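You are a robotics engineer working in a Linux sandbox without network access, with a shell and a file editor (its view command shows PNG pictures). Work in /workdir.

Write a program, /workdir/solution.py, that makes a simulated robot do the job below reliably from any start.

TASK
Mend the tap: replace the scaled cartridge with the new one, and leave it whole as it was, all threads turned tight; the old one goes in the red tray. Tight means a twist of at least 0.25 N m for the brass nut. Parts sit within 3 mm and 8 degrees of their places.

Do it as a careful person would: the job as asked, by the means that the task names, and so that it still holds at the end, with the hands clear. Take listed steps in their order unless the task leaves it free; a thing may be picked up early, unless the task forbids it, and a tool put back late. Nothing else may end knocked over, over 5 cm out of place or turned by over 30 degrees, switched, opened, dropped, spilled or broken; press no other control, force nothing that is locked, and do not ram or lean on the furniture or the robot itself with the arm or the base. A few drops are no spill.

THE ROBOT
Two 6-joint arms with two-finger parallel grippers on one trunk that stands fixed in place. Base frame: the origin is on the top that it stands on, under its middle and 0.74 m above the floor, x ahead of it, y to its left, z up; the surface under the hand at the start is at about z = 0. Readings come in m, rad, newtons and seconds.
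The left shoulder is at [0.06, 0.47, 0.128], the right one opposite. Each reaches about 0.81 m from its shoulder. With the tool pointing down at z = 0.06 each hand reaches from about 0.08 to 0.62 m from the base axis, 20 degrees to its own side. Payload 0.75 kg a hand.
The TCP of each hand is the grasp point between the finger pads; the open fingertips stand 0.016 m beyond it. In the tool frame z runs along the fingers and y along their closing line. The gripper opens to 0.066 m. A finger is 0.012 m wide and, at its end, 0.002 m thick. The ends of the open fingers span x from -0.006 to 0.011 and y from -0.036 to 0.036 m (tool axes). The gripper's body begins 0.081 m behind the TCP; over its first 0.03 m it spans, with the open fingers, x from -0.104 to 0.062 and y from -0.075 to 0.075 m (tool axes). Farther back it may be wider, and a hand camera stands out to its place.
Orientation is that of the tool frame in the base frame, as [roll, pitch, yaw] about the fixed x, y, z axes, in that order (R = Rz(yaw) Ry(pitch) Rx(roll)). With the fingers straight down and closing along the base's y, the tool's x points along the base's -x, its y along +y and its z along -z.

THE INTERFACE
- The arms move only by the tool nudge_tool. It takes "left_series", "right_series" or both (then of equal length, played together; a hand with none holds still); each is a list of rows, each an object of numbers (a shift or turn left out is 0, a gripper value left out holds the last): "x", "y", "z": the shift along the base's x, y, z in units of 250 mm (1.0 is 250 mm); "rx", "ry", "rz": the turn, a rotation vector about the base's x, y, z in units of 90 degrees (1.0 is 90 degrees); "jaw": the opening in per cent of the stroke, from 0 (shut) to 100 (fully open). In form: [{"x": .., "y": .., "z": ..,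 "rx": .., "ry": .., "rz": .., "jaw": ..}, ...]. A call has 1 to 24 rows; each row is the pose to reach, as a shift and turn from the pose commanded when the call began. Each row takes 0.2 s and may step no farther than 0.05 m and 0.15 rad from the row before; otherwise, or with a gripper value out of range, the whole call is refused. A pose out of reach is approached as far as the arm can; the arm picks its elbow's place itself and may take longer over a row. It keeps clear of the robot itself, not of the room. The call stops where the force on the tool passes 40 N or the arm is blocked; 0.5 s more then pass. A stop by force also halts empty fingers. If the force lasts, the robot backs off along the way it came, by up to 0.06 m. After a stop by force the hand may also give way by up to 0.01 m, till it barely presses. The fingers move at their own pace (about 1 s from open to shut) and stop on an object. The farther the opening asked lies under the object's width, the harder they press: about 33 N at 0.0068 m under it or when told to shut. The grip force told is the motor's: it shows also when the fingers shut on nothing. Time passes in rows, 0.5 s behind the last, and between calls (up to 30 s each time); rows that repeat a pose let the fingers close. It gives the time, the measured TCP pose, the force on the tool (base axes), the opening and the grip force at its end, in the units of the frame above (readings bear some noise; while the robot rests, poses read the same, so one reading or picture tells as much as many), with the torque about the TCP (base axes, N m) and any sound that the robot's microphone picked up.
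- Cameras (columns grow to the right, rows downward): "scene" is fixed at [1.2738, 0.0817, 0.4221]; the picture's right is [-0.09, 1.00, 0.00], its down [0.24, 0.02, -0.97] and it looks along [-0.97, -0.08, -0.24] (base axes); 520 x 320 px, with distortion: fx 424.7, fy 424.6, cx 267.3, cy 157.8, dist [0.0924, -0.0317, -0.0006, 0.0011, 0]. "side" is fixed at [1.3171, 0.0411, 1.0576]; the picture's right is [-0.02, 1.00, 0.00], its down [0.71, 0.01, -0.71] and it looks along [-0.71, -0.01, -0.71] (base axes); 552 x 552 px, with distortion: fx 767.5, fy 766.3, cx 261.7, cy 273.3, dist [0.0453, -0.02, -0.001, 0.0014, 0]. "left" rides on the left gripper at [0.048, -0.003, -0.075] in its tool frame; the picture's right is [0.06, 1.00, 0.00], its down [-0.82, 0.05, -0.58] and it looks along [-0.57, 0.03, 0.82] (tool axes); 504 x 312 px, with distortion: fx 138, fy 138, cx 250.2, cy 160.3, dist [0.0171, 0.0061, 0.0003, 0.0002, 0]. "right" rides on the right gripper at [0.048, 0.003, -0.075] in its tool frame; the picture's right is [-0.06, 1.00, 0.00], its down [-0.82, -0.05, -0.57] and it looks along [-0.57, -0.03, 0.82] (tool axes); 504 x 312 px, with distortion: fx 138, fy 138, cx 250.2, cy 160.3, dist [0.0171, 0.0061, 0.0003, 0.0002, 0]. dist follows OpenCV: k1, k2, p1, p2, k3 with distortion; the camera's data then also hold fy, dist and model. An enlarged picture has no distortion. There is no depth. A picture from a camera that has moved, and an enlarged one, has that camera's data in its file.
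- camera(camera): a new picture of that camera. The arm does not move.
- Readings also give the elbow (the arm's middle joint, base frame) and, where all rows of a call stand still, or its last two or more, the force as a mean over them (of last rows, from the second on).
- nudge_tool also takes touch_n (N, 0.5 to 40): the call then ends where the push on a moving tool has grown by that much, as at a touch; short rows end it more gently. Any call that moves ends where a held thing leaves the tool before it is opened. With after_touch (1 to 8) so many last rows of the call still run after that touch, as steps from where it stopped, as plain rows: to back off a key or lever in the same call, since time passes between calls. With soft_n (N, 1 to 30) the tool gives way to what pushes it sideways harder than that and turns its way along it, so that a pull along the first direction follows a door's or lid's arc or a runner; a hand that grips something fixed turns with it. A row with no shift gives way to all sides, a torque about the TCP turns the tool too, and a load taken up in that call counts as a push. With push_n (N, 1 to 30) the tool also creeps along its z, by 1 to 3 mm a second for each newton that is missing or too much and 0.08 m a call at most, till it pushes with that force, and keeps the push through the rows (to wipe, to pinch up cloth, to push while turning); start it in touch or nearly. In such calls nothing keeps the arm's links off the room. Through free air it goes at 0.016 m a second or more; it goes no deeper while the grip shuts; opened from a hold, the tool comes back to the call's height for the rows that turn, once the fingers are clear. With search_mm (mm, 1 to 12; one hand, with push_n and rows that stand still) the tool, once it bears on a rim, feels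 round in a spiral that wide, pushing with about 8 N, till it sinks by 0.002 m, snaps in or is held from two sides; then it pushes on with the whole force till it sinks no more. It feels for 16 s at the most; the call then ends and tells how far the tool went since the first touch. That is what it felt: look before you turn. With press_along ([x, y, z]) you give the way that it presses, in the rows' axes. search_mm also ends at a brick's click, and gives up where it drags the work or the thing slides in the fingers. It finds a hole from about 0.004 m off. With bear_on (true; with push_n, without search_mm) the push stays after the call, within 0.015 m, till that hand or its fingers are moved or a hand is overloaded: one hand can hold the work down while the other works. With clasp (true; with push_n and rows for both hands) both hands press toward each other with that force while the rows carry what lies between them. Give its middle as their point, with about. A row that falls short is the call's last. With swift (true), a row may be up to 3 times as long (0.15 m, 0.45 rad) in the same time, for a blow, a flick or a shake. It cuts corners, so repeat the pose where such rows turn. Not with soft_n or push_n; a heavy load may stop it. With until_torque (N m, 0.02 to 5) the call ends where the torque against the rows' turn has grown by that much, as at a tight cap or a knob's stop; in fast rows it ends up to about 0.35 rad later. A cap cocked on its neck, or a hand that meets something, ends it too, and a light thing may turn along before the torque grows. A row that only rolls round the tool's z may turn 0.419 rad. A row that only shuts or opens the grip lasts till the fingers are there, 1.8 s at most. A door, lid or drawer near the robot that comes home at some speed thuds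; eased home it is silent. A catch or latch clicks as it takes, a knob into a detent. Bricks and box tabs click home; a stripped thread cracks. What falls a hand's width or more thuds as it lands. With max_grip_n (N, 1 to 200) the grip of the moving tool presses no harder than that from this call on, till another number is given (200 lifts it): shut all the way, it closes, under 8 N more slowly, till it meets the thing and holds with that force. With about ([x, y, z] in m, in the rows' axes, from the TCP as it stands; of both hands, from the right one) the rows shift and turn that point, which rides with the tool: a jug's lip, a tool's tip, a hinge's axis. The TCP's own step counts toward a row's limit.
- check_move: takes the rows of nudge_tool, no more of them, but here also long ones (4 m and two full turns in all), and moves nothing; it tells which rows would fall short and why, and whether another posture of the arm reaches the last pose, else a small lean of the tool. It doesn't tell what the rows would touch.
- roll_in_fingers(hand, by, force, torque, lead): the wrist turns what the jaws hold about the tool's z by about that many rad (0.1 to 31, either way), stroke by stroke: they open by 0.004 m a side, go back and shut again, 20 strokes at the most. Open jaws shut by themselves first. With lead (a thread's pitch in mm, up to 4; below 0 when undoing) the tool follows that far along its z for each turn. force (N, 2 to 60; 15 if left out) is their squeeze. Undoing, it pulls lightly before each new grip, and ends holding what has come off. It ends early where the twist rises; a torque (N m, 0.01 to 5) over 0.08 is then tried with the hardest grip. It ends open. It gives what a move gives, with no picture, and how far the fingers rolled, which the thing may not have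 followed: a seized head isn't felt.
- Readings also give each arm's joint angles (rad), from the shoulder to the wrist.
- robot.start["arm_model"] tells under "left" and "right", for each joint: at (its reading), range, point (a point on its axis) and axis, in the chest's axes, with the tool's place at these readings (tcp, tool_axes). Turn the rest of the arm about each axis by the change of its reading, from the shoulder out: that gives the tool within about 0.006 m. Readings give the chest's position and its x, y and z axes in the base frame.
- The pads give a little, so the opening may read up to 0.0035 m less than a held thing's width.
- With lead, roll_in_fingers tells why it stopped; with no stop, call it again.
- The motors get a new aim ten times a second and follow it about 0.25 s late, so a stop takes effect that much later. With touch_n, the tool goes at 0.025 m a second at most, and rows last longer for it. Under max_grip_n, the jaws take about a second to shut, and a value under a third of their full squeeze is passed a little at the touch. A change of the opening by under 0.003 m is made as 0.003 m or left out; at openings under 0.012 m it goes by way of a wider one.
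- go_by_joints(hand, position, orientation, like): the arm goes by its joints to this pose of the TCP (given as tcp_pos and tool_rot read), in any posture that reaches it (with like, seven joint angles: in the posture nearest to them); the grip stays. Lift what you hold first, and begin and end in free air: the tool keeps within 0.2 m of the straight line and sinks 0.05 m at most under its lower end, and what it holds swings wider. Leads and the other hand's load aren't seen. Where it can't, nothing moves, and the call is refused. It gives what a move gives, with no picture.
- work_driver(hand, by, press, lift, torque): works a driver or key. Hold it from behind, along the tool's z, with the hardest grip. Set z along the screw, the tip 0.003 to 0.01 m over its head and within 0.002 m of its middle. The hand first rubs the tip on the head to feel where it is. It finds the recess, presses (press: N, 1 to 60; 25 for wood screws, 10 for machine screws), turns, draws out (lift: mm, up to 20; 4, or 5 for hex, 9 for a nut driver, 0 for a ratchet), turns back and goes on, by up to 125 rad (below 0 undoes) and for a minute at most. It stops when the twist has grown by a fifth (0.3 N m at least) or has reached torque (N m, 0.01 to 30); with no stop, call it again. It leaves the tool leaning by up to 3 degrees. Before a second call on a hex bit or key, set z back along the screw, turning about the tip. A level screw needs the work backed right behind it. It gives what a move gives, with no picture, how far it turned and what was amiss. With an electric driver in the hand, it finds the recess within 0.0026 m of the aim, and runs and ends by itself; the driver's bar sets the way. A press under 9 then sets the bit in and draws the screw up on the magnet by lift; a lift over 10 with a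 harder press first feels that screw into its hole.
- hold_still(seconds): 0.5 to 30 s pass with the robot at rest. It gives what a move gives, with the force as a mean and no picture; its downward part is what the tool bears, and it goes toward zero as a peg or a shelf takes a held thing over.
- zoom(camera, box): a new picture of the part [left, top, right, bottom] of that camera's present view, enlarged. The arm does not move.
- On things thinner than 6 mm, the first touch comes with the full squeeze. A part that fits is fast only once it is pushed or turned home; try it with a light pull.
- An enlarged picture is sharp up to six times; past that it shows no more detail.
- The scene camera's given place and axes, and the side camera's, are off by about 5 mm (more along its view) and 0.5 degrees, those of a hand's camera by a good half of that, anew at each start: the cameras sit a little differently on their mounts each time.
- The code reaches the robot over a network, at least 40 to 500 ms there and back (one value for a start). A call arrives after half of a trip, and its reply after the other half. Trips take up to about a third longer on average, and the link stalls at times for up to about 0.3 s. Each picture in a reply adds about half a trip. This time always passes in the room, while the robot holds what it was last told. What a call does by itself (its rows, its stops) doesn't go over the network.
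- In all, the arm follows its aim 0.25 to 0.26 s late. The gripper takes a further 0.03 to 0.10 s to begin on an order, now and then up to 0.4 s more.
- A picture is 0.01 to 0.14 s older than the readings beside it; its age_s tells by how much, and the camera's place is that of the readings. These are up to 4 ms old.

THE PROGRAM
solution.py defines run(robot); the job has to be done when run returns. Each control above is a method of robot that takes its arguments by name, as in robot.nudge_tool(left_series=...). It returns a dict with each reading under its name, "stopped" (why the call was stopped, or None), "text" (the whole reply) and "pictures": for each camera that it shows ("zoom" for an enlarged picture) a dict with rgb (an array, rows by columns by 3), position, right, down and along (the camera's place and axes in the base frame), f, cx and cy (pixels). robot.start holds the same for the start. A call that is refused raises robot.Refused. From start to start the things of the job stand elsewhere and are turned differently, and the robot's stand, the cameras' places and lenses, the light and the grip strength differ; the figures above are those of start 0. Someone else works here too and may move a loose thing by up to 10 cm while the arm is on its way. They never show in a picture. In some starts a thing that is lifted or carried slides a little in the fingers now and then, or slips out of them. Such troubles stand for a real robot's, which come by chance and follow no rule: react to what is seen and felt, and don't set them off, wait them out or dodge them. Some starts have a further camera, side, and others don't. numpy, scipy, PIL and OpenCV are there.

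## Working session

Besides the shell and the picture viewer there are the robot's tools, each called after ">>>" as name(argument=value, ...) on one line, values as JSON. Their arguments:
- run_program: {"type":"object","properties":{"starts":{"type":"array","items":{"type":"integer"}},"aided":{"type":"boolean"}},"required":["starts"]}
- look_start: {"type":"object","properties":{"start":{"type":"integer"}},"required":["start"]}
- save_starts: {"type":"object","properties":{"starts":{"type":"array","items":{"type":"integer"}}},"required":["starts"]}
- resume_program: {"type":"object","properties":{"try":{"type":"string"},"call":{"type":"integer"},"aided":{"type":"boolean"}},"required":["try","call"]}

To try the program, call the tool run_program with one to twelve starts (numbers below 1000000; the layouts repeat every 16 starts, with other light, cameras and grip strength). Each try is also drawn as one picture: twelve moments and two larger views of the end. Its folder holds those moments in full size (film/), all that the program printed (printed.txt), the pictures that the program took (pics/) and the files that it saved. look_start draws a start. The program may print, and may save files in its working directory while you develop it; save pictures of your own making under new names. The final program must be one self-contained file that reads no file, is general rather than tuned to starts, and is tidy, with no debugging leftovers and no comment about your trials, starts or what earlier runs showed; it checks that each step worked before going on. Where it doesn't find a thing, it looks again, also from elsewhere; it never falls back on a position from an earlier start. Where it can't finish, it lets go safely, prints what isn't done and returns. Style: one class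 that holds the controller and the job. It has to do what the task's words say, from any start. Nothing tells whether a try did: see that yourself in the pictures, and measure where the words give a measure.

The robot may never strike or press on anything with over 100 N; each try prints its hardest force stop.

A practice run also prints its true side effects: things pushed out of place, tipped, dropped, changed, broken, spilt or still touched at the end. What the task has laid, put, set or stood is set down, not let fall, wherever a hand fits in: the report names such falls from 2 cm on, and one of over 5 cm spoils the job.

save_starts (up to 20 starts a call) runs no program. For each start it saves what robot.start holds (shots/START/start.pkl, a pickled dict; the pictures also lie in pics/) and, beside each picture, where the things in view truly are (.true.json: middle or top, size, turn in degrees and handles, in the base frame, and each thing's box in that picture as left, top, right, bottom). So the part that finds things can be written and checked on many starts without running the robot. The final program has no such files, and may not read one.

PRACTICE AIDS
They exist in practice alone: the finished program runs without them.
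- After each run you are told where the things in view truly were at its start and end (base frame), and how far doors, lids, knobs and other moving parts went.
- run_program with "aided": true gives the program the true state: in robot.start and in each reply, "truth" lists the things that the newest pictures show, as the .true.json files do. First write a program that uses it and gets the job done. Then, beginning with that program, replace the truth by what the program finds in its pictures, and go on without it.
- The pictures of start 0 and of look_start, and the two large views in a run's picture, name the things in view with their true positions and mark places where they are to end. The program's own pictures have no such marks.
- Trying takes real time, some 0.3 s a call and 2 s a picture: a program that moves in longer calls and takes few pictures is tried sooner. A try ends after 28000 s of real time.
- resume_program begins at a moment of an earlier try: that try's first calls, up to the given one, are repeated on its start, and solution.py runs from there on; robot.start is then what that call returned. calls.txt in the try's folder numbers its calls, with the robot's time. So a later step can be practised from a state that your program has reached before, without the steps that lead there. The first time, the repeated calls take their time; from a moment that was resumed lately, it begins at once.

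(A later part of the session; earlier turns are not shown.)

```bash
cd /workdir; wc -l src/*.py; cat solution.py; grep -n "def " src/3_arm.py src/4_plan.py src/5_see.py src/6_job.py
```

```text
  251 src/1_head.py
  340 src/2_vision.py
  291 src/3_arm.py
  277 src/4_plan.py
  308 src/5_see.py
  376 src/6_job.py
 1843 total
import sys; sys.path.insert(0,'/workdir/dev')
from h2 import *
def run(robot): Dev(robot).go()
src/3_arm.py:6:    def __init__(self, robot):
src/3_arm.py:23:    def call(self, control, **args):
src/3_arm.py:37:    def arm_geometry(self, hand):
src/3_arm.py:45:    def shoulder(self, hand):
src/3_arm.py:48:    def forward(self, hand, q):
src/3_arm.py:58:    def inverse(self, hand, goal, q):
src/3_arm.py:71:    def read_pose(self, hand):
src/3_arm.py:74:    def joints(self, hand):
src/3_arm.py:80:    def tool(self):
src/3_arm.py:84:    def opening(self):
src/3_arm.py:87:    def joints_for(self, goal, near):
src/3_arm.py:97:    def nudge(self, steps, jaw=None, **how):
src/3_arm.py:118:    def set_jaw(self, opening):
src/3_arm.py:121:    def slack(self, q):
src/3_arm.py:125:    def resting_aim(self):
src/3_arm.py:130:    def tie(self):
src/3_arm.py:139:    def follow(self, path, jaw=None, touching=False):
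src/3_arm.py:167:    def move(self, goal, step=0.015, touching=False):
src/3_arm.py:176:    def relax(self):
src/3_arm.py:179:    def settle(self, goal):
src/3_arm.py:187:    def bear_down(self, force):
src/3_arm.py:195:    def roll(self):
src/3_arm.py:200:    def spin(self, angle, step=0.4, **how):
src/3_arm.py:210:    def eased(self, T, room=0.002):
src/3_arm.py:216:    def raised(self, T, z):
src/3_arm.py:223:    def hover(self, T, z, width):
src/3_arm.py:234:    def travel(self, goal, jaw=None):
src/3_arm.py:251:    def route(self, q, goal):
src/3_arm.py:269:    def shaft(self, T, level, q):
src/3_arm.py:278:    def use(self, hand):
src/3_arm.py:286:    def drawn_in(self, heading):
src/3_arm.py:290:    def stand_aside(self):
src/4_plan.py:4:    def where(self, box):
src/4_plan.py:7:    def seat(self, name):
src/4_plan.py:10:    def pose_of(self, name):
src/4_plan.py:17:    def middle_of(self, name):
src/4_plan.py:20:    def top_of(self, name):
src/4_plan.py:23:    def things(self, but=()):
src/4_plan.py:27:    def bearing(self, hand, P):
src/4_plan.py:30:    def lose(self, name):
src/4_plan.py:40:    def floor(self, P):
src/4_plan.py:48:    def landed(self, name, poses):
src/4_plan.py:53:    def stands(self, name):
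src/4_plan.py:58:    def clearance(self, P, but=(), overhang=False):
src/4_plan.py:75:    def room_around(self, name, poses, overhang=False):
src/4_plan.py:78:    def posture(self, hand, tools):
src/4_plan.py:94:    def arm_room(self, hand, tools):
src/4_plan.py:104:    def off_floor(self, tools, opening):
src/4_plan.py:109:    def ease(self, hand, tools, opening=JAW, but=(), overhang=False):
src/4_plan.py:122:    def passage(self, tools):
src/4_plan.py:131:    def free_places(self, name, attitude, step=0.01):
src/4_plan.py:141:    def resting(self, name, attitude, spots):
src/4_plan.py:146:    def berths(self, name):
src/4_plan.py:161:    def ease_after(self, name, poses):
src/4_plan.py:180:    def sag(name, T, tools):
src/4_plan.py:184:    def crowding(self, name, poses):
src/4_plan.py:198:    def spun(name, targets, tool):
src/4_plan.py:204:    def best_target(self, hand, name, grasp, targets, cost=0.0):
src/4_plan.py:211:    def best_grasp(self, hand, name, source, ways, targets, cost=0.0):
src/4_plan.py:230:    def entries(self, name):
src/4_plan.py:239:    def way_to_tap(self, name):
src/4_plan.py:245:    def way_to_berth(self, name, hands, source, ways):
src/4_plan.py:258:    def berth(self):
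src/4_plan.py:267:    def way_out(self, name):
src/5_see.py:5:    def given_pose(shot):
src/5_see.py:8:    def picture(self, camera, shot):
src/5_see.py:19:    def look(self, camera):
src/5_see.py:22:    def close_up(self, camera, point, radius):
src/5_see.py:32:    def place_camera(self, pic, state):
src/5_see.py:48:    def hidden(self, pic, names):
src/5_see.py:59:    def register(self, pic, reaches=(10, 5, 3)):
src/5_see.py:96:    def believe(self, state, cov, pics=()):
src/5_see.py:104:    def doubt(self, box, shift, turn):
src/5_see.py:108:    def see(self):
src/5_see.py:116:    def find_work_place(self, pics):
src/5_see.py:133:    def find_again(self, box, pic):
src/5_see.py:144:    def find_leaflet(self, pics):
src/5_see.py:157:    def in_sight(self, pic, P, but=()):
src/5_see.py:163:    def match(self, name, pic, T, steps, counts=(0,) * 6, **how):
src/5_see.py:172:    def locate(self, name):
src/5_see.py:192:    def mistaken(name, pics, T):
src/5_see.py:197:    def suspects(self, last, pics):
src/5_see.py:217:    def guesses(self, name, spot):
src/5_see.py:233:    def examine(self, name, spot):
src/5_see.py:252:    def search(self, name):
src/5_see.py:281:    def measure_hold(self):
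src/5_see.py:296:    def seen_on_tap(self, name):
src/5_see.py:302:    def rise_of(self, name):
src/6_job.py:4:    def lookout(self, point, height, roll):
src/6_job.py:12:    def survey(self):
src/6_job.py:27:    def get_bearings(self):
src/6_job.py:36:    def take_over(self, hand):
src/6_job.py:42:    def close_on(self, name, grasp):
src/6_job.py:56:    def pull_to(self, goal):
src/6_job.py:61:    def let_go(self):
src/6_job.py:69:    def pick_up(self, name, grasp):
src/6_job.py:71:        def ease():
src/6_job.py:92:    def set_down(self):
src/6_job.py:111:    def shift(self, name):
src/6_job.py:118:    def stow(self, name):
src/6_job.py:130:    def reach_onto_tap(self, name, grasp):
src/6_job.py:141:    def draw_off(self, name):
src/6_job.py:158:    def over_tap(self, yaw, z, dx=0.0, dy=0.0):
src/6_job.py:162:    def line_up(self, name):
src/6_job.py:177:    def lower(self, yaw):
src/6_job.py:180:        def height():
src/6_job.py:183:        def caught(z):
src/6_job.py:201:    def nut_grasp(self, roll):
src/6_job.py:206:    def grip_nut(self, roll):
src/6_job.py:217:    def release_nut(self):
src/6_job.py:223:    def undo_nut(self):
src/6_job.py:239:    def tighten_nut(self):
src/6_job.py:262:    def take_off(self, name):
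src/6_job.py:274:    def put_on(self, name):
src/6_job.py:301:    def push_lever_home(self):
src/6_job.py:306:        def tool():
src/6_job.py:323:    def attempt(self, step, *args):
src/6_job.py:337:    def free_hand(self):
src/6_job.py:344:    def steps(self):
src/6_job.py:359:    def mend(self):
src/6_job.py:375:def run(robot):
```

```bash
cd /workdir; cat src/4_plan.py
```

```text
    # ---- Where things are, and where there is room ----

    def where(self, box):
        return flat(*self.state[AT[box]])

    def seat(self, name):
        return lifted(self.where("plate"), PARTS[name].seat)

    def pose_of(self, name):
        if name == self.held:
            return self.tool() @ self.hold
        if name in PARTS:
            return self.seat(name) @ self.on_tap[name] if name in self.on_tap else self.loose[name]
        return self.where("tray" if name == "tray" else "plate")

    def middle_of(self, name):
        return put(self.pose_of(name), PARTS[name].middle)

    def top_of(self, name):
        return put(self.pose_of(name), shape(name))[:, 2].max()

    def things(self, but=()):
        """The names of everything that stands on the table."""
        return [name for name in ["plate", "body", "spout", "tray", *self.on_tap, *self.loose] if name not in but]

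    def bearing(self, hand, P):
        return np.arctan2(P[..., 1] - self.shoulder(hand)[1], P[..., 0] - self.shoulder(hand)[0])

    def lose(self, name):
        """Notes that the place of a part isn't known any more."""
        self.lost[name] = self.middle_of(name)
        self.loose.pop(name, None)
        self.on_tap.pop(name, None)
        self.held = None
        if name == NEW:
            self.wrong_yaw = None
        return name

    def floor(self, P):
        """The height of what a thing stands on at these places."""
        z = np.zeros(P.shape[:-1])
        for box, top in (("mat", MAT_TOP), ("plate", PLATE_TOP), ("tray", TRAY_FLOOR)):
            there = np.abs(put(inv(self.where(box)), P))
            z = np.where((there[..., 0] < BOXES[box][0] / 2) & (there[..., 1] < BOXES[box][1] / 2), top, z)
        return z

    def landed(self, name, poses):
        """These poses of a part, brought to the height at which it touches the floor."""
        P = put(poses, shape(name)[::2])
        return lifted(poses, (self.floor(P) - P[..., 2]).max(-1))

    def stands(self, name):
        """Whether a loose part stands upright on the mat or the table."""
        T = self.loose[name]
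        return T[2, 2] > 0.99 and T[2, 3] < MAT_TOP + 0.006 and self.floor(T[:3, 3]) <= MAT_TOP

    def clearance(self, P, but=(), overhang=False):
        """How far the points keep off the things, the leaflet and the robot's trunk, up to 0.04 m."""
        Q = put(inv(self.leaflet), P) - LEAFLET_SLOPE
        ups = unit(np.array([LEAFLET_SLOPE, LEAFLET_PROP]))
        outs = np.cross([[1, 0, 0], [-1, 0, 0]], ups)
        across = np.where((Q @ ups[0] > 0) & (Q @ ups[1] > 0), np.hypot(Q[..., 1], Q[..., 2]), np.maximum(Q @ outs[0], Q @ outs[1]))
        leaflet = np.maximum(across, np.abs(Q[..., 0]) - LEAFLET_WIDTH / 2 - 0.005) - 0.004
        x, y, z = np.moveaxis(P, -1, 0)
        least = np.minimum(leaflet, np.hypot(x, y) - 0.055).clip(None, 0.04)
        for name in self.things(but):
            T = self.pose_of(name)
            low, high = put(T, shape(name)).min(0) - 0.04, put(T, shape(name)).max(0) + 0.04
            near = (x > low[0]) & (x < high[0]) & (y > low[1]) & (y < high[1]) & (z < high[2])
            Q = put(inv(T), P[near])
            least[near] = np.min([least[near]] + [distance(solid, Q, overhang or T[2, 2] < 0.9) for solid in SOLIDS[name]], 0)
        return least

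    def room_around(self, name, poses, overhang=False):
        return self.clearance(put(poses, shape(name)[::2]), [name], overhang).min(-1)

    def posture(self, hand, tools):
        """For tool poses: the elbow, the wrist, its roll, and a margin that is above 0 where the arm
        has reach to spare and the wrist is bent downward, neither too little nor too much."""
        wrist = tools[..., :3, 3] - WRIST * tools[..., :3, 2]
        span = length(wrist - self.shoulder(hand))
        way = unit(wrist - self.shoulder(hand))
        along = (UPPER_ARM ** 2 - FOREARM ** 2 + span ** 2) / (2 * span)
        out = np.sqrt((UPPER_ARM ** 2 - along ** 2).clip(0))
        elbow = self.shoulder(hand) + way * along[..., None] + unit(UP - way * way[..., 2:]) * out[..., None]
        forearm = unit(wrist - elbow)
        hinge = np.cross(forearm, tools[..., :3, 2])
        bend = np.arccos(dot(forearm, tools[..., :3, 2]).clip(-1, 1))
        roll = np.arctan2(dot(hinge, tools[..., :3, 0]), dot(hinge, tools[..., :3, 1]))
        downward = dot(hinge, unit(np.cross(UP, way)))
        return elbow, wrist, roll, np.min([0.6 - span, span - 0.18, 0.2 * (2.17 - bend), 0.2 * (downward - 0.2)], 0)

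    def arm_room(self, hand, tools):
        """Above 0 where the arm has reach to spare and its links keep off the things. The upper arm is cranked upward."""
        elbow, wrist, _, spare = self.posture(hand, tools)
        shoulder = self.shoulder(hand)
        way = elbow - shoulder
        crank = shoulder + 0.72 * way + 0.044 * unit(np.cross(np.cross(way, UP), way))
        links = [np.linspace(a, b, 8, axis=1) for a, b in (((crank + shoulder) / 2, crank), (crank, elbow), (elbow, wrist))]
        room = self.clearance(np.hstack(links)).min(1) - self.arm_radius
        return np.min([0.5 * spare - 0.003, 0.7 * room, 2 * room], 0)

    def off_floor(self, tools, opening):
        """Above 0 where the hand keeps off the floor: the fingertips barely, the rest well."""
        P = put(tools, hand_points(opening))
        return (P[..., 2] - self.floor(P) + 0.1 * hand_points(opening)[:, 2]).min(-1) - 0.001

    def ease(self, hand, tools, opening=JAW, but=(), overhang=False):
        """Above 0 for tool poses that the hand can take; the higher, the roomier and plainer."""
        _, _, roll, spare = self.posture(hand, tools)
        lean = np.arccos(-tools[..., 2, 2].clip(-1, 1))
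        margin = np.minimum(spare, 0.1 * np.minimum(ROLL_LIMIT - np.abs(roll), 1.15 - lean))
        for room in (lambda T: self.arm_room(hand, T),
                     lambda T: np.where(self.off_floor(T, opening) > 0, 1, -0.01),
                     lambda T: self.clearance(put(T, hand_points(opening)), but, overhang).min(1) - 0.003):
            able = margin > -0.005
            margin[able] = np.minimum(margin[able], room(tools[able]))
        effort = 0.005 * lean + 0.0004 * np.abs(roll) + 0.003 * np.abs(tools[..., 2, 1])
        return np.where(margin > 0, np.minimum(margin, 0.01) + 0.01 - effort, margin)

    def passage(self, tools):
        """Above 0 if the hand and what it holds pass well clear of everything along these poses."""
        P = put(tools, np.vstack([hand_points(JAW)] + ([put(self.hold, shape(self.held))] if self.held else [])))
        room = np.minimum(self.clearance(P), P[..., 2] - MAT_TOP).min(1)
        near = np.minimum(length(tools[:, :3, 3] - tools[0, :3, 3]), length(tools[:, :3, 3] - tools[-1, :3, 3]))
        return min((room - np.minimum(0.002 + 0.5 * near, 0.02)).min(), self.arm_room(self.hand, tools).min() + 0.001)

    # ---- Choosing how to take a part and where to set it down ----

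    def free_places(self, name, attitude, step=0.01):
        """The poses in which a part can rest in that attitude on the mat, or on the table just behind and beside it."""
        upright, radius = not any(attitude), SOLIDS[name][0][4]
        corner = np.array(BOXES["mat"][:2]) / 2 - radius - 0.004
        spots = put(self.where("mat"), grid(*[np.arange(end + 0.12, -end, -step) for end in corner], [0]))
        under = self.floor(spots[:, None] + circle(radius + (0.002 if upright else 0.015), 0, 8))
        spots = spots[(np.ptp(under, axis=1) == 0) & (under[:, 0] <= MAT_TOP) & (length(spots - self.shoulder(self.worker)) < 0.68)]
        poses = self.resting(name, attitude, spots)
        return poses[self.room_around(name, poses) > (0.008 if upright else 0.02)]

    def resting(self, name, attitude, spots):
        """The poses of a part in that attitude on the floor over these spots, turned all ways round."""
        R = rot(vector(0, 0, self.state[AT["plate"]][2] + around(12))) @ tilted(attitude)
        return self.landed(name, pose(R, spots[:, None] - R @ (PARTS[name].middle * UP)).reshape(-1, 4, 4))

    def berths(self, name):
        """Yields the poses in which a part may be let go, with their costs, one attitude after the other."""
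        if name == OLD:
            for attitude in PARTS[name].attitudes:
                poses = self.resting(name, attitude, put(self.where("tray"), grid(*[np.linspace(-0.024, 0.024, 7)] * 2, [0])))
                room = self.room_around(name, poses)
                if (room > 0.003).any():
                    yield poses[room > 0.003], 0.3 * (0.03 - room[room > 0.003])
        for attitude in PARTS[name].attitudes:
            poses = self.free_places(name, attitude, 0.02 if any(attitude) else 0.01)
            ease = self.ease_after(name, poses) if len(poses) else np.zeros(0)
            able = ease > -0.002
            if able.any():
                yield poses[able], self.crowding(name, poses[able]) - ease[able]

    def ease_after(self, name, poses):
        """How easily a part let go in these poses is taken again: upright, by the working hand, and the new
        cartridge as it has to be held at the tap; else by either hand, from as near its top as may be."""
        if name == NEW and poses[0, 2, 2] > 0.99:
            tools = grasps(name, True)[0].tool[:, 0]
            at_tap = self.ease(self.worker, self.entries(name)[:, None] @ tools, but=PARTS).max(0)
            return self.ease(self.worker, poses[:, None] @ tools[np.argsort(-at_tap)[:4]], but=[name]).max(1)
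        if poses[0, 2, 2] > np.cos(1):
            P = poses[:, None, :3, 3] * [1, 1, 0] + PARTS[name].grips[0][0] + self.floor(poses[:, :3, 3])[:, None, None] * UP
            tools = down(P, self.bearing(self.worker, P) + np.array([0, 0, 1.5, -1.5]), np.array([0.1, 0.25, 0, 0]))
            return self.ease(self.worker, tools, but=[name]).max(1)
        tools = np.vstack([tools.reshape(-1, 4, 4) for tools, _ in grasps(name)])
        there = poses[0] @ tools
        fit = (there[:, 2, 2] < -np.cos(0.85)) & (self.off_floor(there, JAW) > 0)
        cost = tools[:, 2, 2] + np.abs(there[:, 2, 1]) + 20 * self.sag(name, poses[0], tools)
        tools = tools[np.argsort(np.where(fit, cost, 9))[:4]]
        return np.max([self.ease(hand, poses[:, None] @ tools, but=[name]).max(1) for hand in self.arms], 0)

    @staticmethod
    def sag(name, T, tools):
        """The arm with which the weight of a part at T twists it between the pads."""
        return length(((put(tools, PAD * UP) - PARTS[name].middle) @ T[:3, :3].T)[..., :2])

    def crowding(self, name, poses):
        """The cost of these poses for a loose part: it had best stand free on the mat near the tap,
        and take up little of the room that the parts still on the tap will need."""
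        P = poses[:, :3, 3]
        cost = 0.004 * (self.floor(P) < MAT_TOP) + 0.005 * length(P - self.where("plate")[:3, 3])
        cost += 0.3 * (0.03 - self.room_around(name, poses)).clip(0)
        if OLD in self.on_tap and name != "nut":
            tools = self.free_places("dome", (0, 0), 0.02) @ down(PARTS["dome"].middle, 0, 0.15)
            spots = np.unique(tools[self.ease(self.worker, tools, but=[name, "lever"]) > 0, :3, 3].round(2) * [1, 1, 0], axis=0)
            covered = np.any([distance(solid, put(inv(poses), spots)) < 0.045 for solid in SOLIDS[name]], 0)
            cost += 0.015 * covered.sum(1) / max(len(spots), 1)
        return cost

    @staticmethod
    def spun(name, targets, tool):
        """Tilted targets for a round part, spun about its axis so that the tool is as upright as may be."""
        if PARTS[name].period == TURN or targets[0, 2, 2] > 0.99:
            return targets
        return targets @ flat(0, 0, -np.arctan2(tool[1, 2], tool[0, 2]))

    def best_target(self, hand, name, grasp, targets, cost=0.0):
        """The merit of the best of the target poses for a part so held (above 0 if the hand gets there), and that pose."""
        targets = self.spun(name, targets, grasp.tool)
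        ease = self.ease(hand, targets @ grasp.tool, opening_for(grasp.width), [name])
        merit = np.where(ease > 0, 1 + ease - cost, ease)
        return merit.max(), targets[merit.argmax()]

    def best_grasp(self, hand, name, source, ways, targets, cost=0.0):
        """The merit of the best of these ways to take a part at source and bring it to a target, and that grasp."""
        choices, merits = [], [(-np.inf, None)]
        for tools, width in ways:
            ease = self.ease(hand, source @ tools, opening_for(width), [name], overhang=True)
            unseen = 0.003 * np.abs(tools[..., 0, 1]) * (name == "lever")  # a finger would hide the handle
            ease -= (ease > 0) * np.minimum(0.2 * self.sag(name, source, tools) + unseen, 0.9 * ease)
            for row in np.flatnonzero(ease.max(1) > -0.005):
                tool = tools[row, ease[row].argmax()]
                if self.off_floor(self.spun(name, targets[:1], tool) @ tool, opening_for(width)) > -0.004:
                    choices.append((ease[row].max(), Grasp(tool, width)))
        for ease, grasp in sorted(choices, key=lambda choice: -choice[0])[:60]:
            if ease < min(merits[0][0], 0) or sum(merit > 0 for merit, _ in merits) > 9:
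                break
            merit = self.best_target(hand, name, grasp, targets, cost)[0]
            merits.append((ease + merit if min(ease, merit) > 0 else min(ease, merit), grasp))
            merits.sort(key=lambda pair: -pair[0])
        return merits[0]

    def entries(self, name):
        """The poses from which a part can go down onto the tap. The cartridge's feet straddle a rib
        only one way round: if it stands upright in the tap and yet too high, it goes in a quarter turn on."""
        part, plate = PARTS[name], self.where("plate")
        yaws = around(round(TURN / part.period) if part.period else 12)
        if name == NEW and self.wrong_yaw is not None:
            yaws = yaws[np.abs(np.sin(yaws - self.wrong_yaw)) > 0.7]
        return plate @ flat(0, 0, yaws, part.entry + 0.005)

    def way_to_tap(self, name):
        """The grasp by which the working hand can carry a loose part straight to the tap, or None."""
        source = self.loose[name]
        merit, grasp = self.best_grasp(self.worker, name, source, grasps(name, True), self.entries(name))
        return grasp if merit > -0.002 and source[2, 2] > 0.9 else None

    def way_to_berth(self, name, hands, source, ways):
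        """The hand and the grasp by which a part at source gets to the best kind of berth that it can."""
        found, merit = [], -np.inf
        for poses, cost in self.berths(name):
            few = some(poses, 1200)
            found += [(*self.best_grasp(hand, name, source, ways, poses[few], cost[few]), hand) for hand in hands]
            merit, grasp, hand = max(found, key=lambda way: way[0] + 0.003 * (way[0] > 0 and way[2] == self.worker))
            if merit > -0.002:
                break
        if merit < -0.005:
            raise GiveUp(f"no hand can get at the {name}")
        return hand, grasp

    def berth(self):
        """Where to set down the held part, as it is held."""
        found = []
        for poses, cost in self.berths(self.held):
            found.append(self.best_target(self.hand, self.held, Grasp(inv(self.hold), self.held_width), poses, cost))
            if found[-1][0] > -0.003:
                break
        return max(found, key=lambda pair: pair[0])[1]

    def way_out(self, name):
        """The shift that frees a part just taken: upward, or sideways from under the spout."""
        T, others = self.pose_of(name), self.things(["spout"])
        P = put(T, shape(name))
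        if not ((self.clearance(P, others) < 0.002) & (self.clearance(P, others, True) > 0.002)).any():
            return 0.015 * UP
        shifts = np.vstack([circle(far, 0.004, 16) for far in (0.02, 0.04, 0.06, 0.08)])
        along = self.room_around(name, pose(p=np.linspace(0.003 * UP, shifts, 6)) @ T, True).min(0)
        after = self.room_around(name, pose(p=shifts) @ T) - 0.004
        hand = self.ease(self.hand, pose(p=shifts) @ self.tool(), self.held_width)
        return shifts[(along.clip(None, 0.002) + after.clip(None, 0) + hand.clip(None, 0) - 0.01 * length(shifts)).argmax()]
```

```bash
cd /workdir; cat src/6_job.py; sed -n 155,308p src/5_see.py
```

```text
    # ---- Handling ----

    def lookout(self, point, height, roll):
        """Goes as near as it can to look at a point from that height, the hand turned by about roll from its bearing."""
        back, turn, lean = grid(np.arange(0.02, 0.5, 0.02), roll * np.array([1, 0.75, 0.5, 0]), [0, 0.2, 0.4]).T
        heading = self.bearing(self.hand, point) + turn
        tools = down(vector(point[0] - back * np.cos(heading), point[1] - back * np.sin(heading), height), heading, lean)
        ease = self.ease(self.hand, tools)
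        self.travel(tools[np.where(ease > 0, 1 + 6 * ease - back - 0.15 * np.abs(turn - roll), ease).argmax()], JAW)

    def survey(self):
        """Finds the work place, and has the hand that will work there learn where it truly is."""
        pics = [self.picture(camera, self.shots[camera]) for camera in self.fixed_cameras]
        if not self.find_work_place(pics):
            pics = [self.look(camera) for camera in self.fixed_cameras]
            if not any(self.find_work_place(few) for few in [pics] + [[pic] for pic in pics]):
                raise GiveUp("the mat with the tap isn't seen")
        self.find_leaflet(pics)
        tap = self.where("plate")[:3, 3]
        self.worker, helper = sorted(self.arms, key=lambda hand: length(self.shoulder(hand) - tap))
        self.use(helper)
        self.use(self.worker)
        self.find_leaflet(pics + self.get_bearings())
        self.lost[NEW] = put(self.where("mat"), [0.05, 0, 0])

    def get_bearings(self):
        """Looks at the work place from well above, with the wrist rolled three ways."""
        pics = []
        for height, roll in ((0.27, 0), (0.25, 1.2), (0.23, -1.2)):
            self.lookout(self.where("plate")[:3, 3], height, roll)
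            pics.append(self.look(self.hand))
            self.register(pics[-1], (10, 5, 3) if roll else (25, 14, 7, 4, 3))
        return pics

    def take_over(self, hand):
        """Goes on with that hand, which first gets its bearings if it hasn't yet."""
        self.use(hand)
        if np.sqrt(self.cov[AT[hand], AT[hand]][0, 0]) > 0.01:
            self.get_bearings()

    def close_on(self, name, grasp):
        """Brings the fingers around a part, shuts them and takes it as held."""
        source, planned = self.pose_of(name), inv(grasp.tool)
        self.set_jaw(opening_for(grasp.width))
        self.settle(source @ grasp.tool)
        self.set_jaw(0)
        if abs(self.opening() - grasp.width) > 0.0025:
            self.set_jaw(opening_for(max(self.opening(), grasp.width)))
            self.move(self.hover(self.tool(), self.top_of(name), grasp.width))
            raise Retry(f"the fingers didn't get the {name}")
        self.hold = nudged(planned, gap(planned, inv(self.tool()) @ source) * [1, 0, 1, 0, 1, 0])
        self.held, self.held_width = name, self.opening()
        self.loose.pop(name, None)

    def pull_to(self, goal):
        """Lifts what the fingers grip toward the goal; tells whether it came along freely."""
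        self.move(goal, 0.008, touching=True)
        return length(gap(self.tool(), goal)[:3]) < 0.003 or self.now[self.hand + "_contact_force"][2] > -10

    def let_go(self):
        """Opens the fingers where the part stands, and draws the hand back off it."""
        self.relax()
        top, self.held = self.top_of(self.held), None
        self.set_jaw(opening_for(self.held_width))
        self.move(self.hover(self.tool(), top + 0.012, self.held_width))
        self.set_jaw(JAW)

    def pick_up(self, name, grasp):
        """Takes a loose part, after making sure of its place from close by."""
        def ease():
            return self.ease(self.hand, (self.loose[name] @ grasp.tool)[None], opening_for(grasp.width), [name], True)[0]

        planned = min(ease(), 0)
        for height in (0.02, 0.005):
            self.travel(self.hover(self.loose[name] @ grasp.tool, self.top_of(name) + height, grasp.width), JAW)
            self.locate(name)
            if ease() < planned - 0.003:
                raise Retry(f"the {name} is to be taken another way")
        self.close_on(name, grasp)
        start = self.tool()
        if not self.pull_to(pose(p=self.way_out(name)) @ start):
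            self.move(start)
            if name == "nut" and length(self.pose_of(name)[:3, 3] - self.seat(name)[:3, 3]) < 0.012:
                self.on_tap[name] = np.eye(4)
            else:
                self.loose[name] = self.pose_of(name)
            self.let_go()
            raise Retry(f"the {name} is caught")
        self.measure_hold()

    def set_down(self):
        """Sets the held part down on the best berth, and looks how it has come to rest."""
        name = self.held
        for _ in range(3):
            target, hold = self.berth(), self.hold
            self.travel(self.eased(lifted(target, 0.012) @ inv(hold)))
            self.see()
            self.measure_hold()
            if length(gap(hold, self.hold)[3:]) < 0.12 and (name != OLD or self.room_around(name, target) > 0.002):
                break
        if self.move(self.eased(lifted(target, -0.002) @ inv(self.hold), -0.003), 0.006, touching=True):
            raise Retry(f"the {name} met something on its way down")
        self.loose[name] = target
        self.let_go()
        if target[2, 2] < 0.99:
            self.search(self.lose(name))
        else:
            self.locate(name)

    def shift(self, name):
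        """Sets a loose part where it belongs for now, or else one step nearer to that."""
        hand, grasp = self.way_to_berth(name, self.arms, self.loose[name], grasps(name))
        self.take_over(hand)
        self.pick_up(name, grasp)
        self.set_down()

    def stow(self, name):
        """Sees to it that the old cartridge is in the tray, or that another part stands ready for the working hand."""
        for _ in range(6):
            if name == OLD:
                there = put(inv(self.where("tray")) @ self.loose[name], shape(name))
                if (np.abs(there[:, :2]) < np.array(BOXES["tray"][:2]) / 2).all() and there[:, 2].min() < TRAY_FLOOR + 0.005:
                    return
            elif self.stands(name) and self.way_to_tap(name):
                return
            self.shift(name)
        raise GiveUp(f"the {name} can't be set in its place")

    def reach_onto_tap(self, name, grasp):
        """Brings the open fingers to just above a part on the tap, and notes how high it sits at first."""
        self.take_over(self.worker)
        self.travel(self.hover(self.pose_of(name) @ grasp.tool, self.top_of(name) + 0.015, JAW), JAW)
        self.see()
        if name not in self.heights:
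            score, T = self.seen_on_tap(name)
            self.heights[name] = score, T[2, 3]
        self.move(self.hover(self.pose_of(name) @ grasp.tool, self.top_of(name), JAW))
        self.see()

    def draw_off(self, name):
        """Pulls the held part straight up until it is clear of the tap."""
        start = self.tool()
        rise = PARTS[name].entry + 0.005 - self.pose_of(name)[2, 3]
        for extra in (0, 0.012, 0.024, 0.036):
            free = self.pull_to(self.raised(start, start[2, 3] + rise + extra))
            risen = self.tool()[2, 3] - start[2, 3] > rise - 0.004
            if risen:
                break
        self.doubt("plate", 0.001, 0.01)
        if not (free and risen):
            self.move(start, 0.008, touching=True)
            self.let_go()
            raise Retry(f"the {name} doesn't come off")
        del self.on_tap[name]
        self.measure_hold()

    def over_tap(self, yaw, z, dx=0.0, dy=0.0):
        """The tool pose that puts the held part at that height over the tap's axis, so turned."""
        return self.where("plate") @ flat(dx, dy, yaw, z) @ inv(self.hold)

    def line_up(self, name):
        """Brings the held part just over the tap; gives its turn there."""
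        merit, entry = self.best_target(self.hand, name, Grasp(inv(self.hold), self.held_width), self.entries(name))
        yaw = yaw_of(inv(self.where("plate")) @ entry)
        if merit > -0.004:
            self.travel(entry @ inv(self.hold))
        for _ in range(2):
            self.see()
            self.measure_hold()
            tool = self.over_tap(yaw, entry[2, 3])
            if self.ease(self.hand, tool[None], self.held_width) < -0.004:
                raise Retry(f"the {name} has swung in the fingers")
            self.settle(tool)
        return yaw

    def lower(self, yaw):
        """Lowers the held part toward its seat a little at a time, circling where it rests on a rim.
        Gives how far above its seat it stays."""
        def height():
            return self.pose_of(self.held)[2, 3]

        def caught(z):
            """High up, where there is no rim to rest on, the hand may just trail."""
            return height() - max(z, rest) > (0.0025 if height() < rest + 0.028 else 0.012)

        rest = PARTS[self.held].seat + THREAD_LENGTH * (self.held == "nut")
        ring = np.vstack([circle(0.0015, 0, 8), circle(0.003, 0, 12), [[0, 0, 0]]])[:, :2]
        for z in np.linspace(height(), rest - 0.003, int((height() - rest) / 0.007) + 3)[1:]:
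            self.move(self.over_tap(yaw, z), 0.006, touching=True)
            if caught(z):
                q = self.joints(self.hand)
                self.follow([self.joints_for(self.over_tap(yaw, z, *offset), q) for offset in ring], touching=True)
                if caught(z):
                    break
        self.relax()
        return height() - rest

    # ---- The nut ----

    def nut_grasp(self, roll):
        plate, (point, width, _) = self.where("plate"), PARTS["nut"].grips[0]
        heading = self.bearing(self.worker, plate[:3, 3]) - yaw_of(plate) + roll
        return Grasp(down(point + THREAD_LENGTH / 2 * UP, heading), width)

    def grip_nut(self, roll):
        """With the fingers over or around the nut, rolls the wrist there, centres them and shuts them."""
        self.spin(roll - self.roll())
        self.doubt("plate", 0.001, 0.01)
        self.see()
        self.settle(self.seat("nut") @ self.nut_grasp(roll).tool)
        self.set_jaw(0)
        if abs(self.opening() - self.nut_grasp(roll).width) > 0.0025:
            self.set_jaw(JAW)
            raise Retry("the fingers didn't get the nut")

    def release_nut(self):
        self.relax()
        self.set_jaw(JAW)
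        if not self.tied:
            self.tie()

    def undo_nut(self):
        """Turns the nut stroke by stroke until a light pull lifts it."""
        self.reach_onto_tap("nut", self.nut_grasp(0))
        for stroke in range(9):
            self.grip_nut(-ROLL_LIMIT)
            self.spin(2 * ROLL_LIMIT)
            if (stroke + 1) * 2 * ROLL_LIMIT > THREAD_TURNS * TURN:
                before = self.tool()
                if self.pull_to(lifted(before, 0.008)):
                    self.settle(before)
                    self.release_nut()
                    self.on_tap["nut"] = flat(0, 0, 0, THREAD_LENGTH)
                    return
            self.release_nut()
        raise GiveUp("the nut doesn't come undone")

    def tighten_nut(self):
        """Turns the nut down until the twist rises, and again from a new grip to be sure. If it
        hasn't run down its whole thread by then, it comes off to be set on anew."""
        if "nut" not in self.on_tap:
            self.put_on("nut")
        self.reach_onto_tap("nut", self.nut_grasp(0))
        stopped = tight = False
        while not tight and self.nut_turned < 3 * THREAD_TURNS * TURN:
            self.grip_nut(ROLL_LIMIT)
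            start, again = self.roll(), stopped
            stopped = bool(self.spin(-2 * ROLL_LIMIT, 0.1 if again else 0.25, until_torque=TIGHT))
            stroke = start - self.roll()
            self.nut_turned += stroke
            tight = stopped and again and stroke < 0.5
            self.release_nut()
        self.move(self.hover(self.tool(), self.top_of("nut") + 0.015, JAW))
        if not tight or self.nut_turned < 0.87 * THREAD_TURNS * TURN:
            self.nut_turned = 0.0
            self.take_off("nut")
            raise Retry("the nut didn't run down its thread")

    # ---- The steps of the job ----

    def take_off(self, name):
        """Lifts a part off the tap and sets it down: the old cartridge in the tray, the others on the mat."""
        if name in self.on_tap:
            if name == "nut":
                self.undo_nut()
            grasp = self.way_to_berth(name, [self.worker], self.entries(name)[0], grasps(name, True))[1]
            self.reach_onto_tap(name, grasp)
            self.close_on(name, grasp)
            self.draw_off(name)
            self.set_down()
        self.stow(name)

    def put_on(self, name):
        """Carries a loose part to the tap, sets it on its seat and looks whether it sits right."""
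        if name not in self.on_tap:
            if not self.way_to_tap(name):
                self.stow(name)
            self.take_over(self.worker)
            self.pick_up(name, self.way_to_tap(name))
            self.sounds = ""
            for _ in range(3):
                yaw = self.line_up(name)
                if self.lower(yaw) < {NEW: 0.008, "nut": 0.003}.get(name, 0.005):
                    break
                self.move(self.over_tap(yaw, PARTS[name].entry + 0.005))
            else:
                raise Retry(f"the {name} doesn't go onto its seat")
            self.on_tap[name] = flat(0, 0, yaw if PARTS[name].period else 0)
            self.let_go()
            self.doubt("plate", 0.001, 0.01)
        self.see()
        rise = self.rise_of(name)
        if rise > PARTS[name].leeway:
            if name == NEW and rise < 0.007:
                self.wrong_yaw = yaw_of(self.on_tap[name])
            self.loose[name] = lifted(self.pose_of(name), rise)
            del self.on_tap[name]
            raise Retry(f"the {name} sits too high")

    def push_lever_home(self):
        """Presses the corner of the shut fingers on the middle of the lever's hub until it snaps onto the stem."""
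        if "lever" not in self.on_tap:
            self.put_on("lever")

        def tool():
            top = put(self.seat("lever"), HUB_TOP * UP)
            return down(top, self.bearing(self.hand, top), 0.15) @ pose(p=[-0.005, 0, -PAD])

        for force in (24, 30, 36):
            if "snap" not in self.sounds:
                self.travel(lifted(tool(), 0.015))
                self.see()
                self.set_jaw(0)
                self.settle(lifted(tool(), 0.005))
                self.move(tool(), touching=True)
                self.bear_down(force)
                self.move(self.raised(self.tool(), tool()[2, 3] + 0.02))
        if "snap" not in self.sounds:
            self.take_off("lever")
            raise Retry("the lever didn't snap on")

    def attempt(self, step, *args):
        """Runs a step, and begins it again, from a safe state, when it goes amiss."""
        for _ in range(15):
            try:
                if self.worker:
                    self.find_leaflet([self.look(camera) for camera in self.fixed_cameras])
                self.free_hand()
                for name in list(self.lost):
                    self.search(name)
                return step(*args)
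            except Retry as trouble:
                print(f"{trouble}; trying again")
        raise GiveUp("it went amiss too often")

    def free_hand(self):
        """Sets down whatever the hand still holds."""
        if self.held in self.on_tap:
            self.let_go()
        elif self.held:
            self.set_down()

    def steps(self):
        return [("find the tap", self.survey),
                ("have the new cartridge at hand", self.stow, NEW),
                ("take the lever off", self.take_off, "lever"),
                ("take the dome off", self.take_off, "dome"),
                ("take the nut off", self.take_off, "nut"),
                ("put the old cartridge in the tray", self.take_off, OLD),
                ("fit the new cartridge", self.put_on, NEW),
                ("put the nut on", self.put_on, "nut"),
                ("tighten the nut", self.tighten_nut),
                ("put the dome on", self.put_on, "dome"),
                ("put the lever on", self.put_on, "lever"),
                ("press the lever home", self.push_lever_home),
                ("take the hands away", self.stand_aside)]

    def mend(self):
        steps = self.steps()
        try:
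            while steps:
                self.attempt(*steps[0][1:])
                steps.pop(0)
            print("The tap is mended.")
        except GiveUp as reason:
            print(f"Stopped: {reason}. Not done: {', '.join(step[0] for step in steps)}.")
            with suppress(Retry, GiveUp):
                self.free_hand()
            with suppress(Retry):
                if self.hand:
                    self.stand_aside()


def run(robot):
    TapMender(robot).mend()
                self.leaflet = T

    def in_sight(self, pic, P, but=()):
        """Which of the points the camera sees past the things that it knows of."""
        rays = P[:, None] + unit(pic["T"][:3, 3] - P)[:, None] * np.r_[0.002:0.1:0.004, 0.1:0.5:0.01][:, None]
        before = length(rays - P[:, None]) < length(pic["T"][:3, 3] - P)[:, None]
        return inside(pic, project(pic, P)) & ~(before & (self.clearance(rays, but, True) < -0.001)).any(1)

    def match(self, name, pic, T, steps, counts=(0,) * 6, **how):
        """The likeness and the pose of a part near the pose T, by what can be seen of it there."""
        shown = self.in_sight(pic, put(T, LOOKS[name][:, :3]), [name])
        if shown.mean() < 0.1:
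            return 0.0, T
        how = dict(dict(pivot=PARTS[name].middle, tries=1 + any(counts)), **how)
        score, T = seek([pic], LOOKS[name][shown], T, steps, counts, **how)[0]
        return score * min(shown.mean() / 0.3, 1), T

    def locate(self, name):
        """Finds a loose part anew from the hand over it; raises Retry if it isn't about where it was."""
        self.see()
        part, T = PARTS[name], self.loose[name]
        pic = self.close_up(self.hand, self.middle_of(name), part.size + 0.012)
        if not self.stands(name):
            score, found = self.match(name, pic, T, [0.002, 0.002, 0.0015, 0.03, 0.03, 0.1], [6, 6, 1, 0, 0, 3])
        else:
            T = flat(*T[:2, 3], yaw_of(T), self.floor(T[:3, 3]))
            search = [0.002, 0.002, 0.0003, 0, 0, 0.1 * (part.period > 0)], [7, 7, 0, 0, 0, 3]
            score, found = self.match(name, pic, T, *search)
            if name == "lever":
                tipped = self.match(name, pic, T @ TIPPED, *search)
                score, found = tipped if tipped[0] > score + 0.03 else (score, found)
        if score < FAIR or self.mistaken(name, [pic], found):
            raise Retry(f"the {self.lose(name)} isn't where it was")
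        self.loose[name] = found
        self.trails.pop(name, None)

    @staticmethod
    def mistaken(name, pics, T):
        """Whether what was taken for one cartridge has the colours of the other."""
        old, new = (rating(pics, LOOKS[kind], T[None], 0)[0] for kind in (OLD, NEW))
        return {OLD: new - old, NEW: old - new}.get(name, 0) > 0.05

    def suspects(self, last, pics):
        """The spots where a part that was last seen there is likeliest: where the pictures show something unknown, and on the tap."""
        sheet = put(self.where("mat"), vector(*np.meshgrid(np.arange(-0.42, 0.45, 0.003), np.arange(-0.185, 0.3, 0.003)), 0.022))
        found = []
        for pic in pics:
            mask = self.hidden(pic, self.things(["plate"]))
            paint(mask, pic, put(self.leaflet, on_leaflet(*grid([-0.215, 0.21], [0, 1]))))
            found.append(clutter(pic, sheet, cv2.dilate(mask, np.ones((5, 5)))))
        odd, shown = np.sum(found, 0)
        strength, spots = odd / (shown + 0.5), []
        for post in (np.zeros(3), *map(self.shoulder, self.arms)):
            strength[length((sheet - post)[..., :2]) < (0.16 if post.any() else 0.1)] = 0
        for _ in range(8):
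            spot = sheet.reshape(-1, 3)[strength.argmax()]
            spots.append((strength.max(), np.r_[spot[:2], self.floor(spot) + 0.02]))
            strength[length(sheet - spot) < 0.035] = 0
        on_tap = put(self.where("plate"), [[0.01, 0, 0.115], [0.075, 0, 0.09]])
        spots += [(0.3, spot) for spot in on_tap if last[2] > 0.06 and length((spot - last)[:2]) < 0.12]
        return [spot for _, spot in sorted(spots, key=lambda pair: 0.5 * length((pair[1] - last)[:2]) - pair[0])]

    def guesses(self, name, spot):
        """Many poses in which a part could have come to rest about a spot."""
        part, random, on_tap = PARTS[name], np.random.default_rng(0), spot[2] > 0.06
        count, radius = (120000, 0.04) if on_tap else (50000, 0.03 if name == "lever" else 0.022)
        attitudes = random.choice([turns for turns in part.attitudes if not any(0 < abs(turn) < 1 for turn in turns)], count // 3)
        R = Rotation.random(count, random_state=0).as_matrix()
        R[:count // 3] = rot(vector(0, 0, random.uniform(0, TURN, count // 3))) @ tilted(attitudes)
        poses = pose(R, spot + random.uniform(-1, 1, (count, 3)) * [radius, radius, 0.045]) @ pose(p=-part.middle)
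        poses = poses if on_tap else self.landed(name, poses)
        room = self.room_around(name, poses, True)
        poses = poses[(room > -0.005) & ((room < 0.005) | (not on_tap))]
        if on_tap:
            seated = self.seat(name) @ flat(0, 0, random.uniform(0, TURN, 20000), random.exponential(0.01, 20000))
            poses = np.vstack([poses, jolted(seated, part.middle, random.normal(size=(20000, 6)) * [0.003, 0.003, 0, 0.15, 0.15, 0])])
        return poses

    def examine(self, name, spot):
        """Looks closely at a spot from two sides. Gives the likeness and the pose of the part that would fit there best."""
        part, pics = PARTS[name], []
        for roll in (-0.8, 0.8):
            with suppress(Retry):
                self.lookout(spot, spot[2] + 0.11, roll)
                self.see()
                pics.append(self.close_up(self.hand, spot, part.size + 0.025))
        pics.append(self.close_up("scene", spot, part.size + 0.025))
        pics = [pic for pic in pics if self.in_sight(pic, spot + circle(0.02, 0.01, 8)).mean() > 0.4]
        poses = self.guesses(name, spot)
        if len(pics) < 2 or not len(poses):
            return 0.0, None
        T = climb(pics, LOOKS[name], poses, part.middle)
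        if T[2, 2] > 0.99 and spot[2] < 0.06:
            T = pose(flat(0, 0, yaw_of(T))[:3, :3], put(T, part.middle)) @ pose(p=-part.middle)
        scores = sorted(self.match(name, pic, T, [0.0012] * 3 + [0.025] * 3)[0] for pic in pics)
        return np.mean(scores[-2:]) * (not self.mistaken(name, pics, T)), T

    def search(self, name):
        """Looks for a lost part: around its last place and over each end of the mat, with either hand.
        If what it found proves a mistake, it goes on where it left off."""
        afresh = name not in self.trails
        last, tried = self.trails.setdefault(name, (self.lost[name], []))
        self.set_jaw(JAW)
        self.move(self.raised(self.tool(), max(self.tool()[2, 3] + 0.02, 0.19)))
        for hand in sorted(self.arms, key=lambda hand: hand != self.hand):
            self.take_over(hand)
            pics = []
            for point in (last, *put(self.where("mat"), [[0.18, -0.08, 0], [-0.18, -0.08, 0]])):
                for roll in (-0.9, 0.9):
                    self.lookout(point, 0.23, roll)
                    pics.append(self.see())
                fits = [(SURE, None)]
                for spot in [spot for spot in self.suspects(last, pics)
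                             if all(by != hand or length(spot - old) > 0.015 for by, old in tried)][:3]:
                    if fits[0][0] < CERTAIN:
                        tried.append((hand, spot))
                        fits = sorted(fits + [self.examine(name, spot)], key=lambda fit: -fit[0])
                if fits[0][0] > SURE:
                    if fits[0][0] > CERTAIN:
                        del self.trails[name]
                    self.loose[name] = fits[0][1]
                    del self.lost[name]
                    return
        del self.trails[name]
        raise (GiveUp if afresh else Retry)(f"the {name} can't be found")

    def measure_hold(self):
        """Sees how the held part sits between the fingers. It may have slid there, and the lever's hub may have
        rolled; that it has swung is believed only if that fits clearly better."""
        name, spin = self.held, 0.03 * (self.held == "lever")
        for _ in range(3):
            pic = dict(self.close_up(self.hand, self.middle_of(name), min(PARTS[name].size, 0.035) + 0.005), least=0.4)
            slid, swung = (self.match(name, pic, pic["tool"] @ self.hold, [0.002, 0.0004, 0.002, 0, swing, spin], [3, 0, 5, 0, swings, 2],
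                                      pivot=put(inv(self.hold), PAD * UP), axes=pic["tool"][:3, :3])
                           for swing, swings in ((0.015 * (not spin), 0), (0.06, 10)))
            (score, T), before = swung if swung[0] > slid[0] + 0.05 else slid, self.hold
            if score > FAIR:
                self.hold = inv(pic["tool"]) @ T
            if length(gap(before, self.hold)[:3]) < 0.007:
                break

    def seen_on_tap(self, name):
        """The likeness and the pose of a part on the tap, as the scene camera sees it from the side."""
        pic = self.close_up("scene", self.middle_of(name), 0.04)
        return self.match(name, pic, self.pose_of(name), [0.0015, 0, 0.0015, 0, 0.03, 0], [2, 0, 10, 0, 0, 0],
                          axes=flat(0, 0, yaw_of(pic["T"]))[:3, :3], doubt=0.005)

    def rise_of(self, name):
        """How much higher a part sits on the tap than it, or the old cartridge, did at first."""
        score, T = self.seen_on_tap(name)
        first_score, first_height = self.heights[OLD if name == NEW else name]
        if score < 0.6 * first_score:
            raise Retry(f"the {self.lose(name)} isn't seen on its seat")
        return T[2, 3] - first_height
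```

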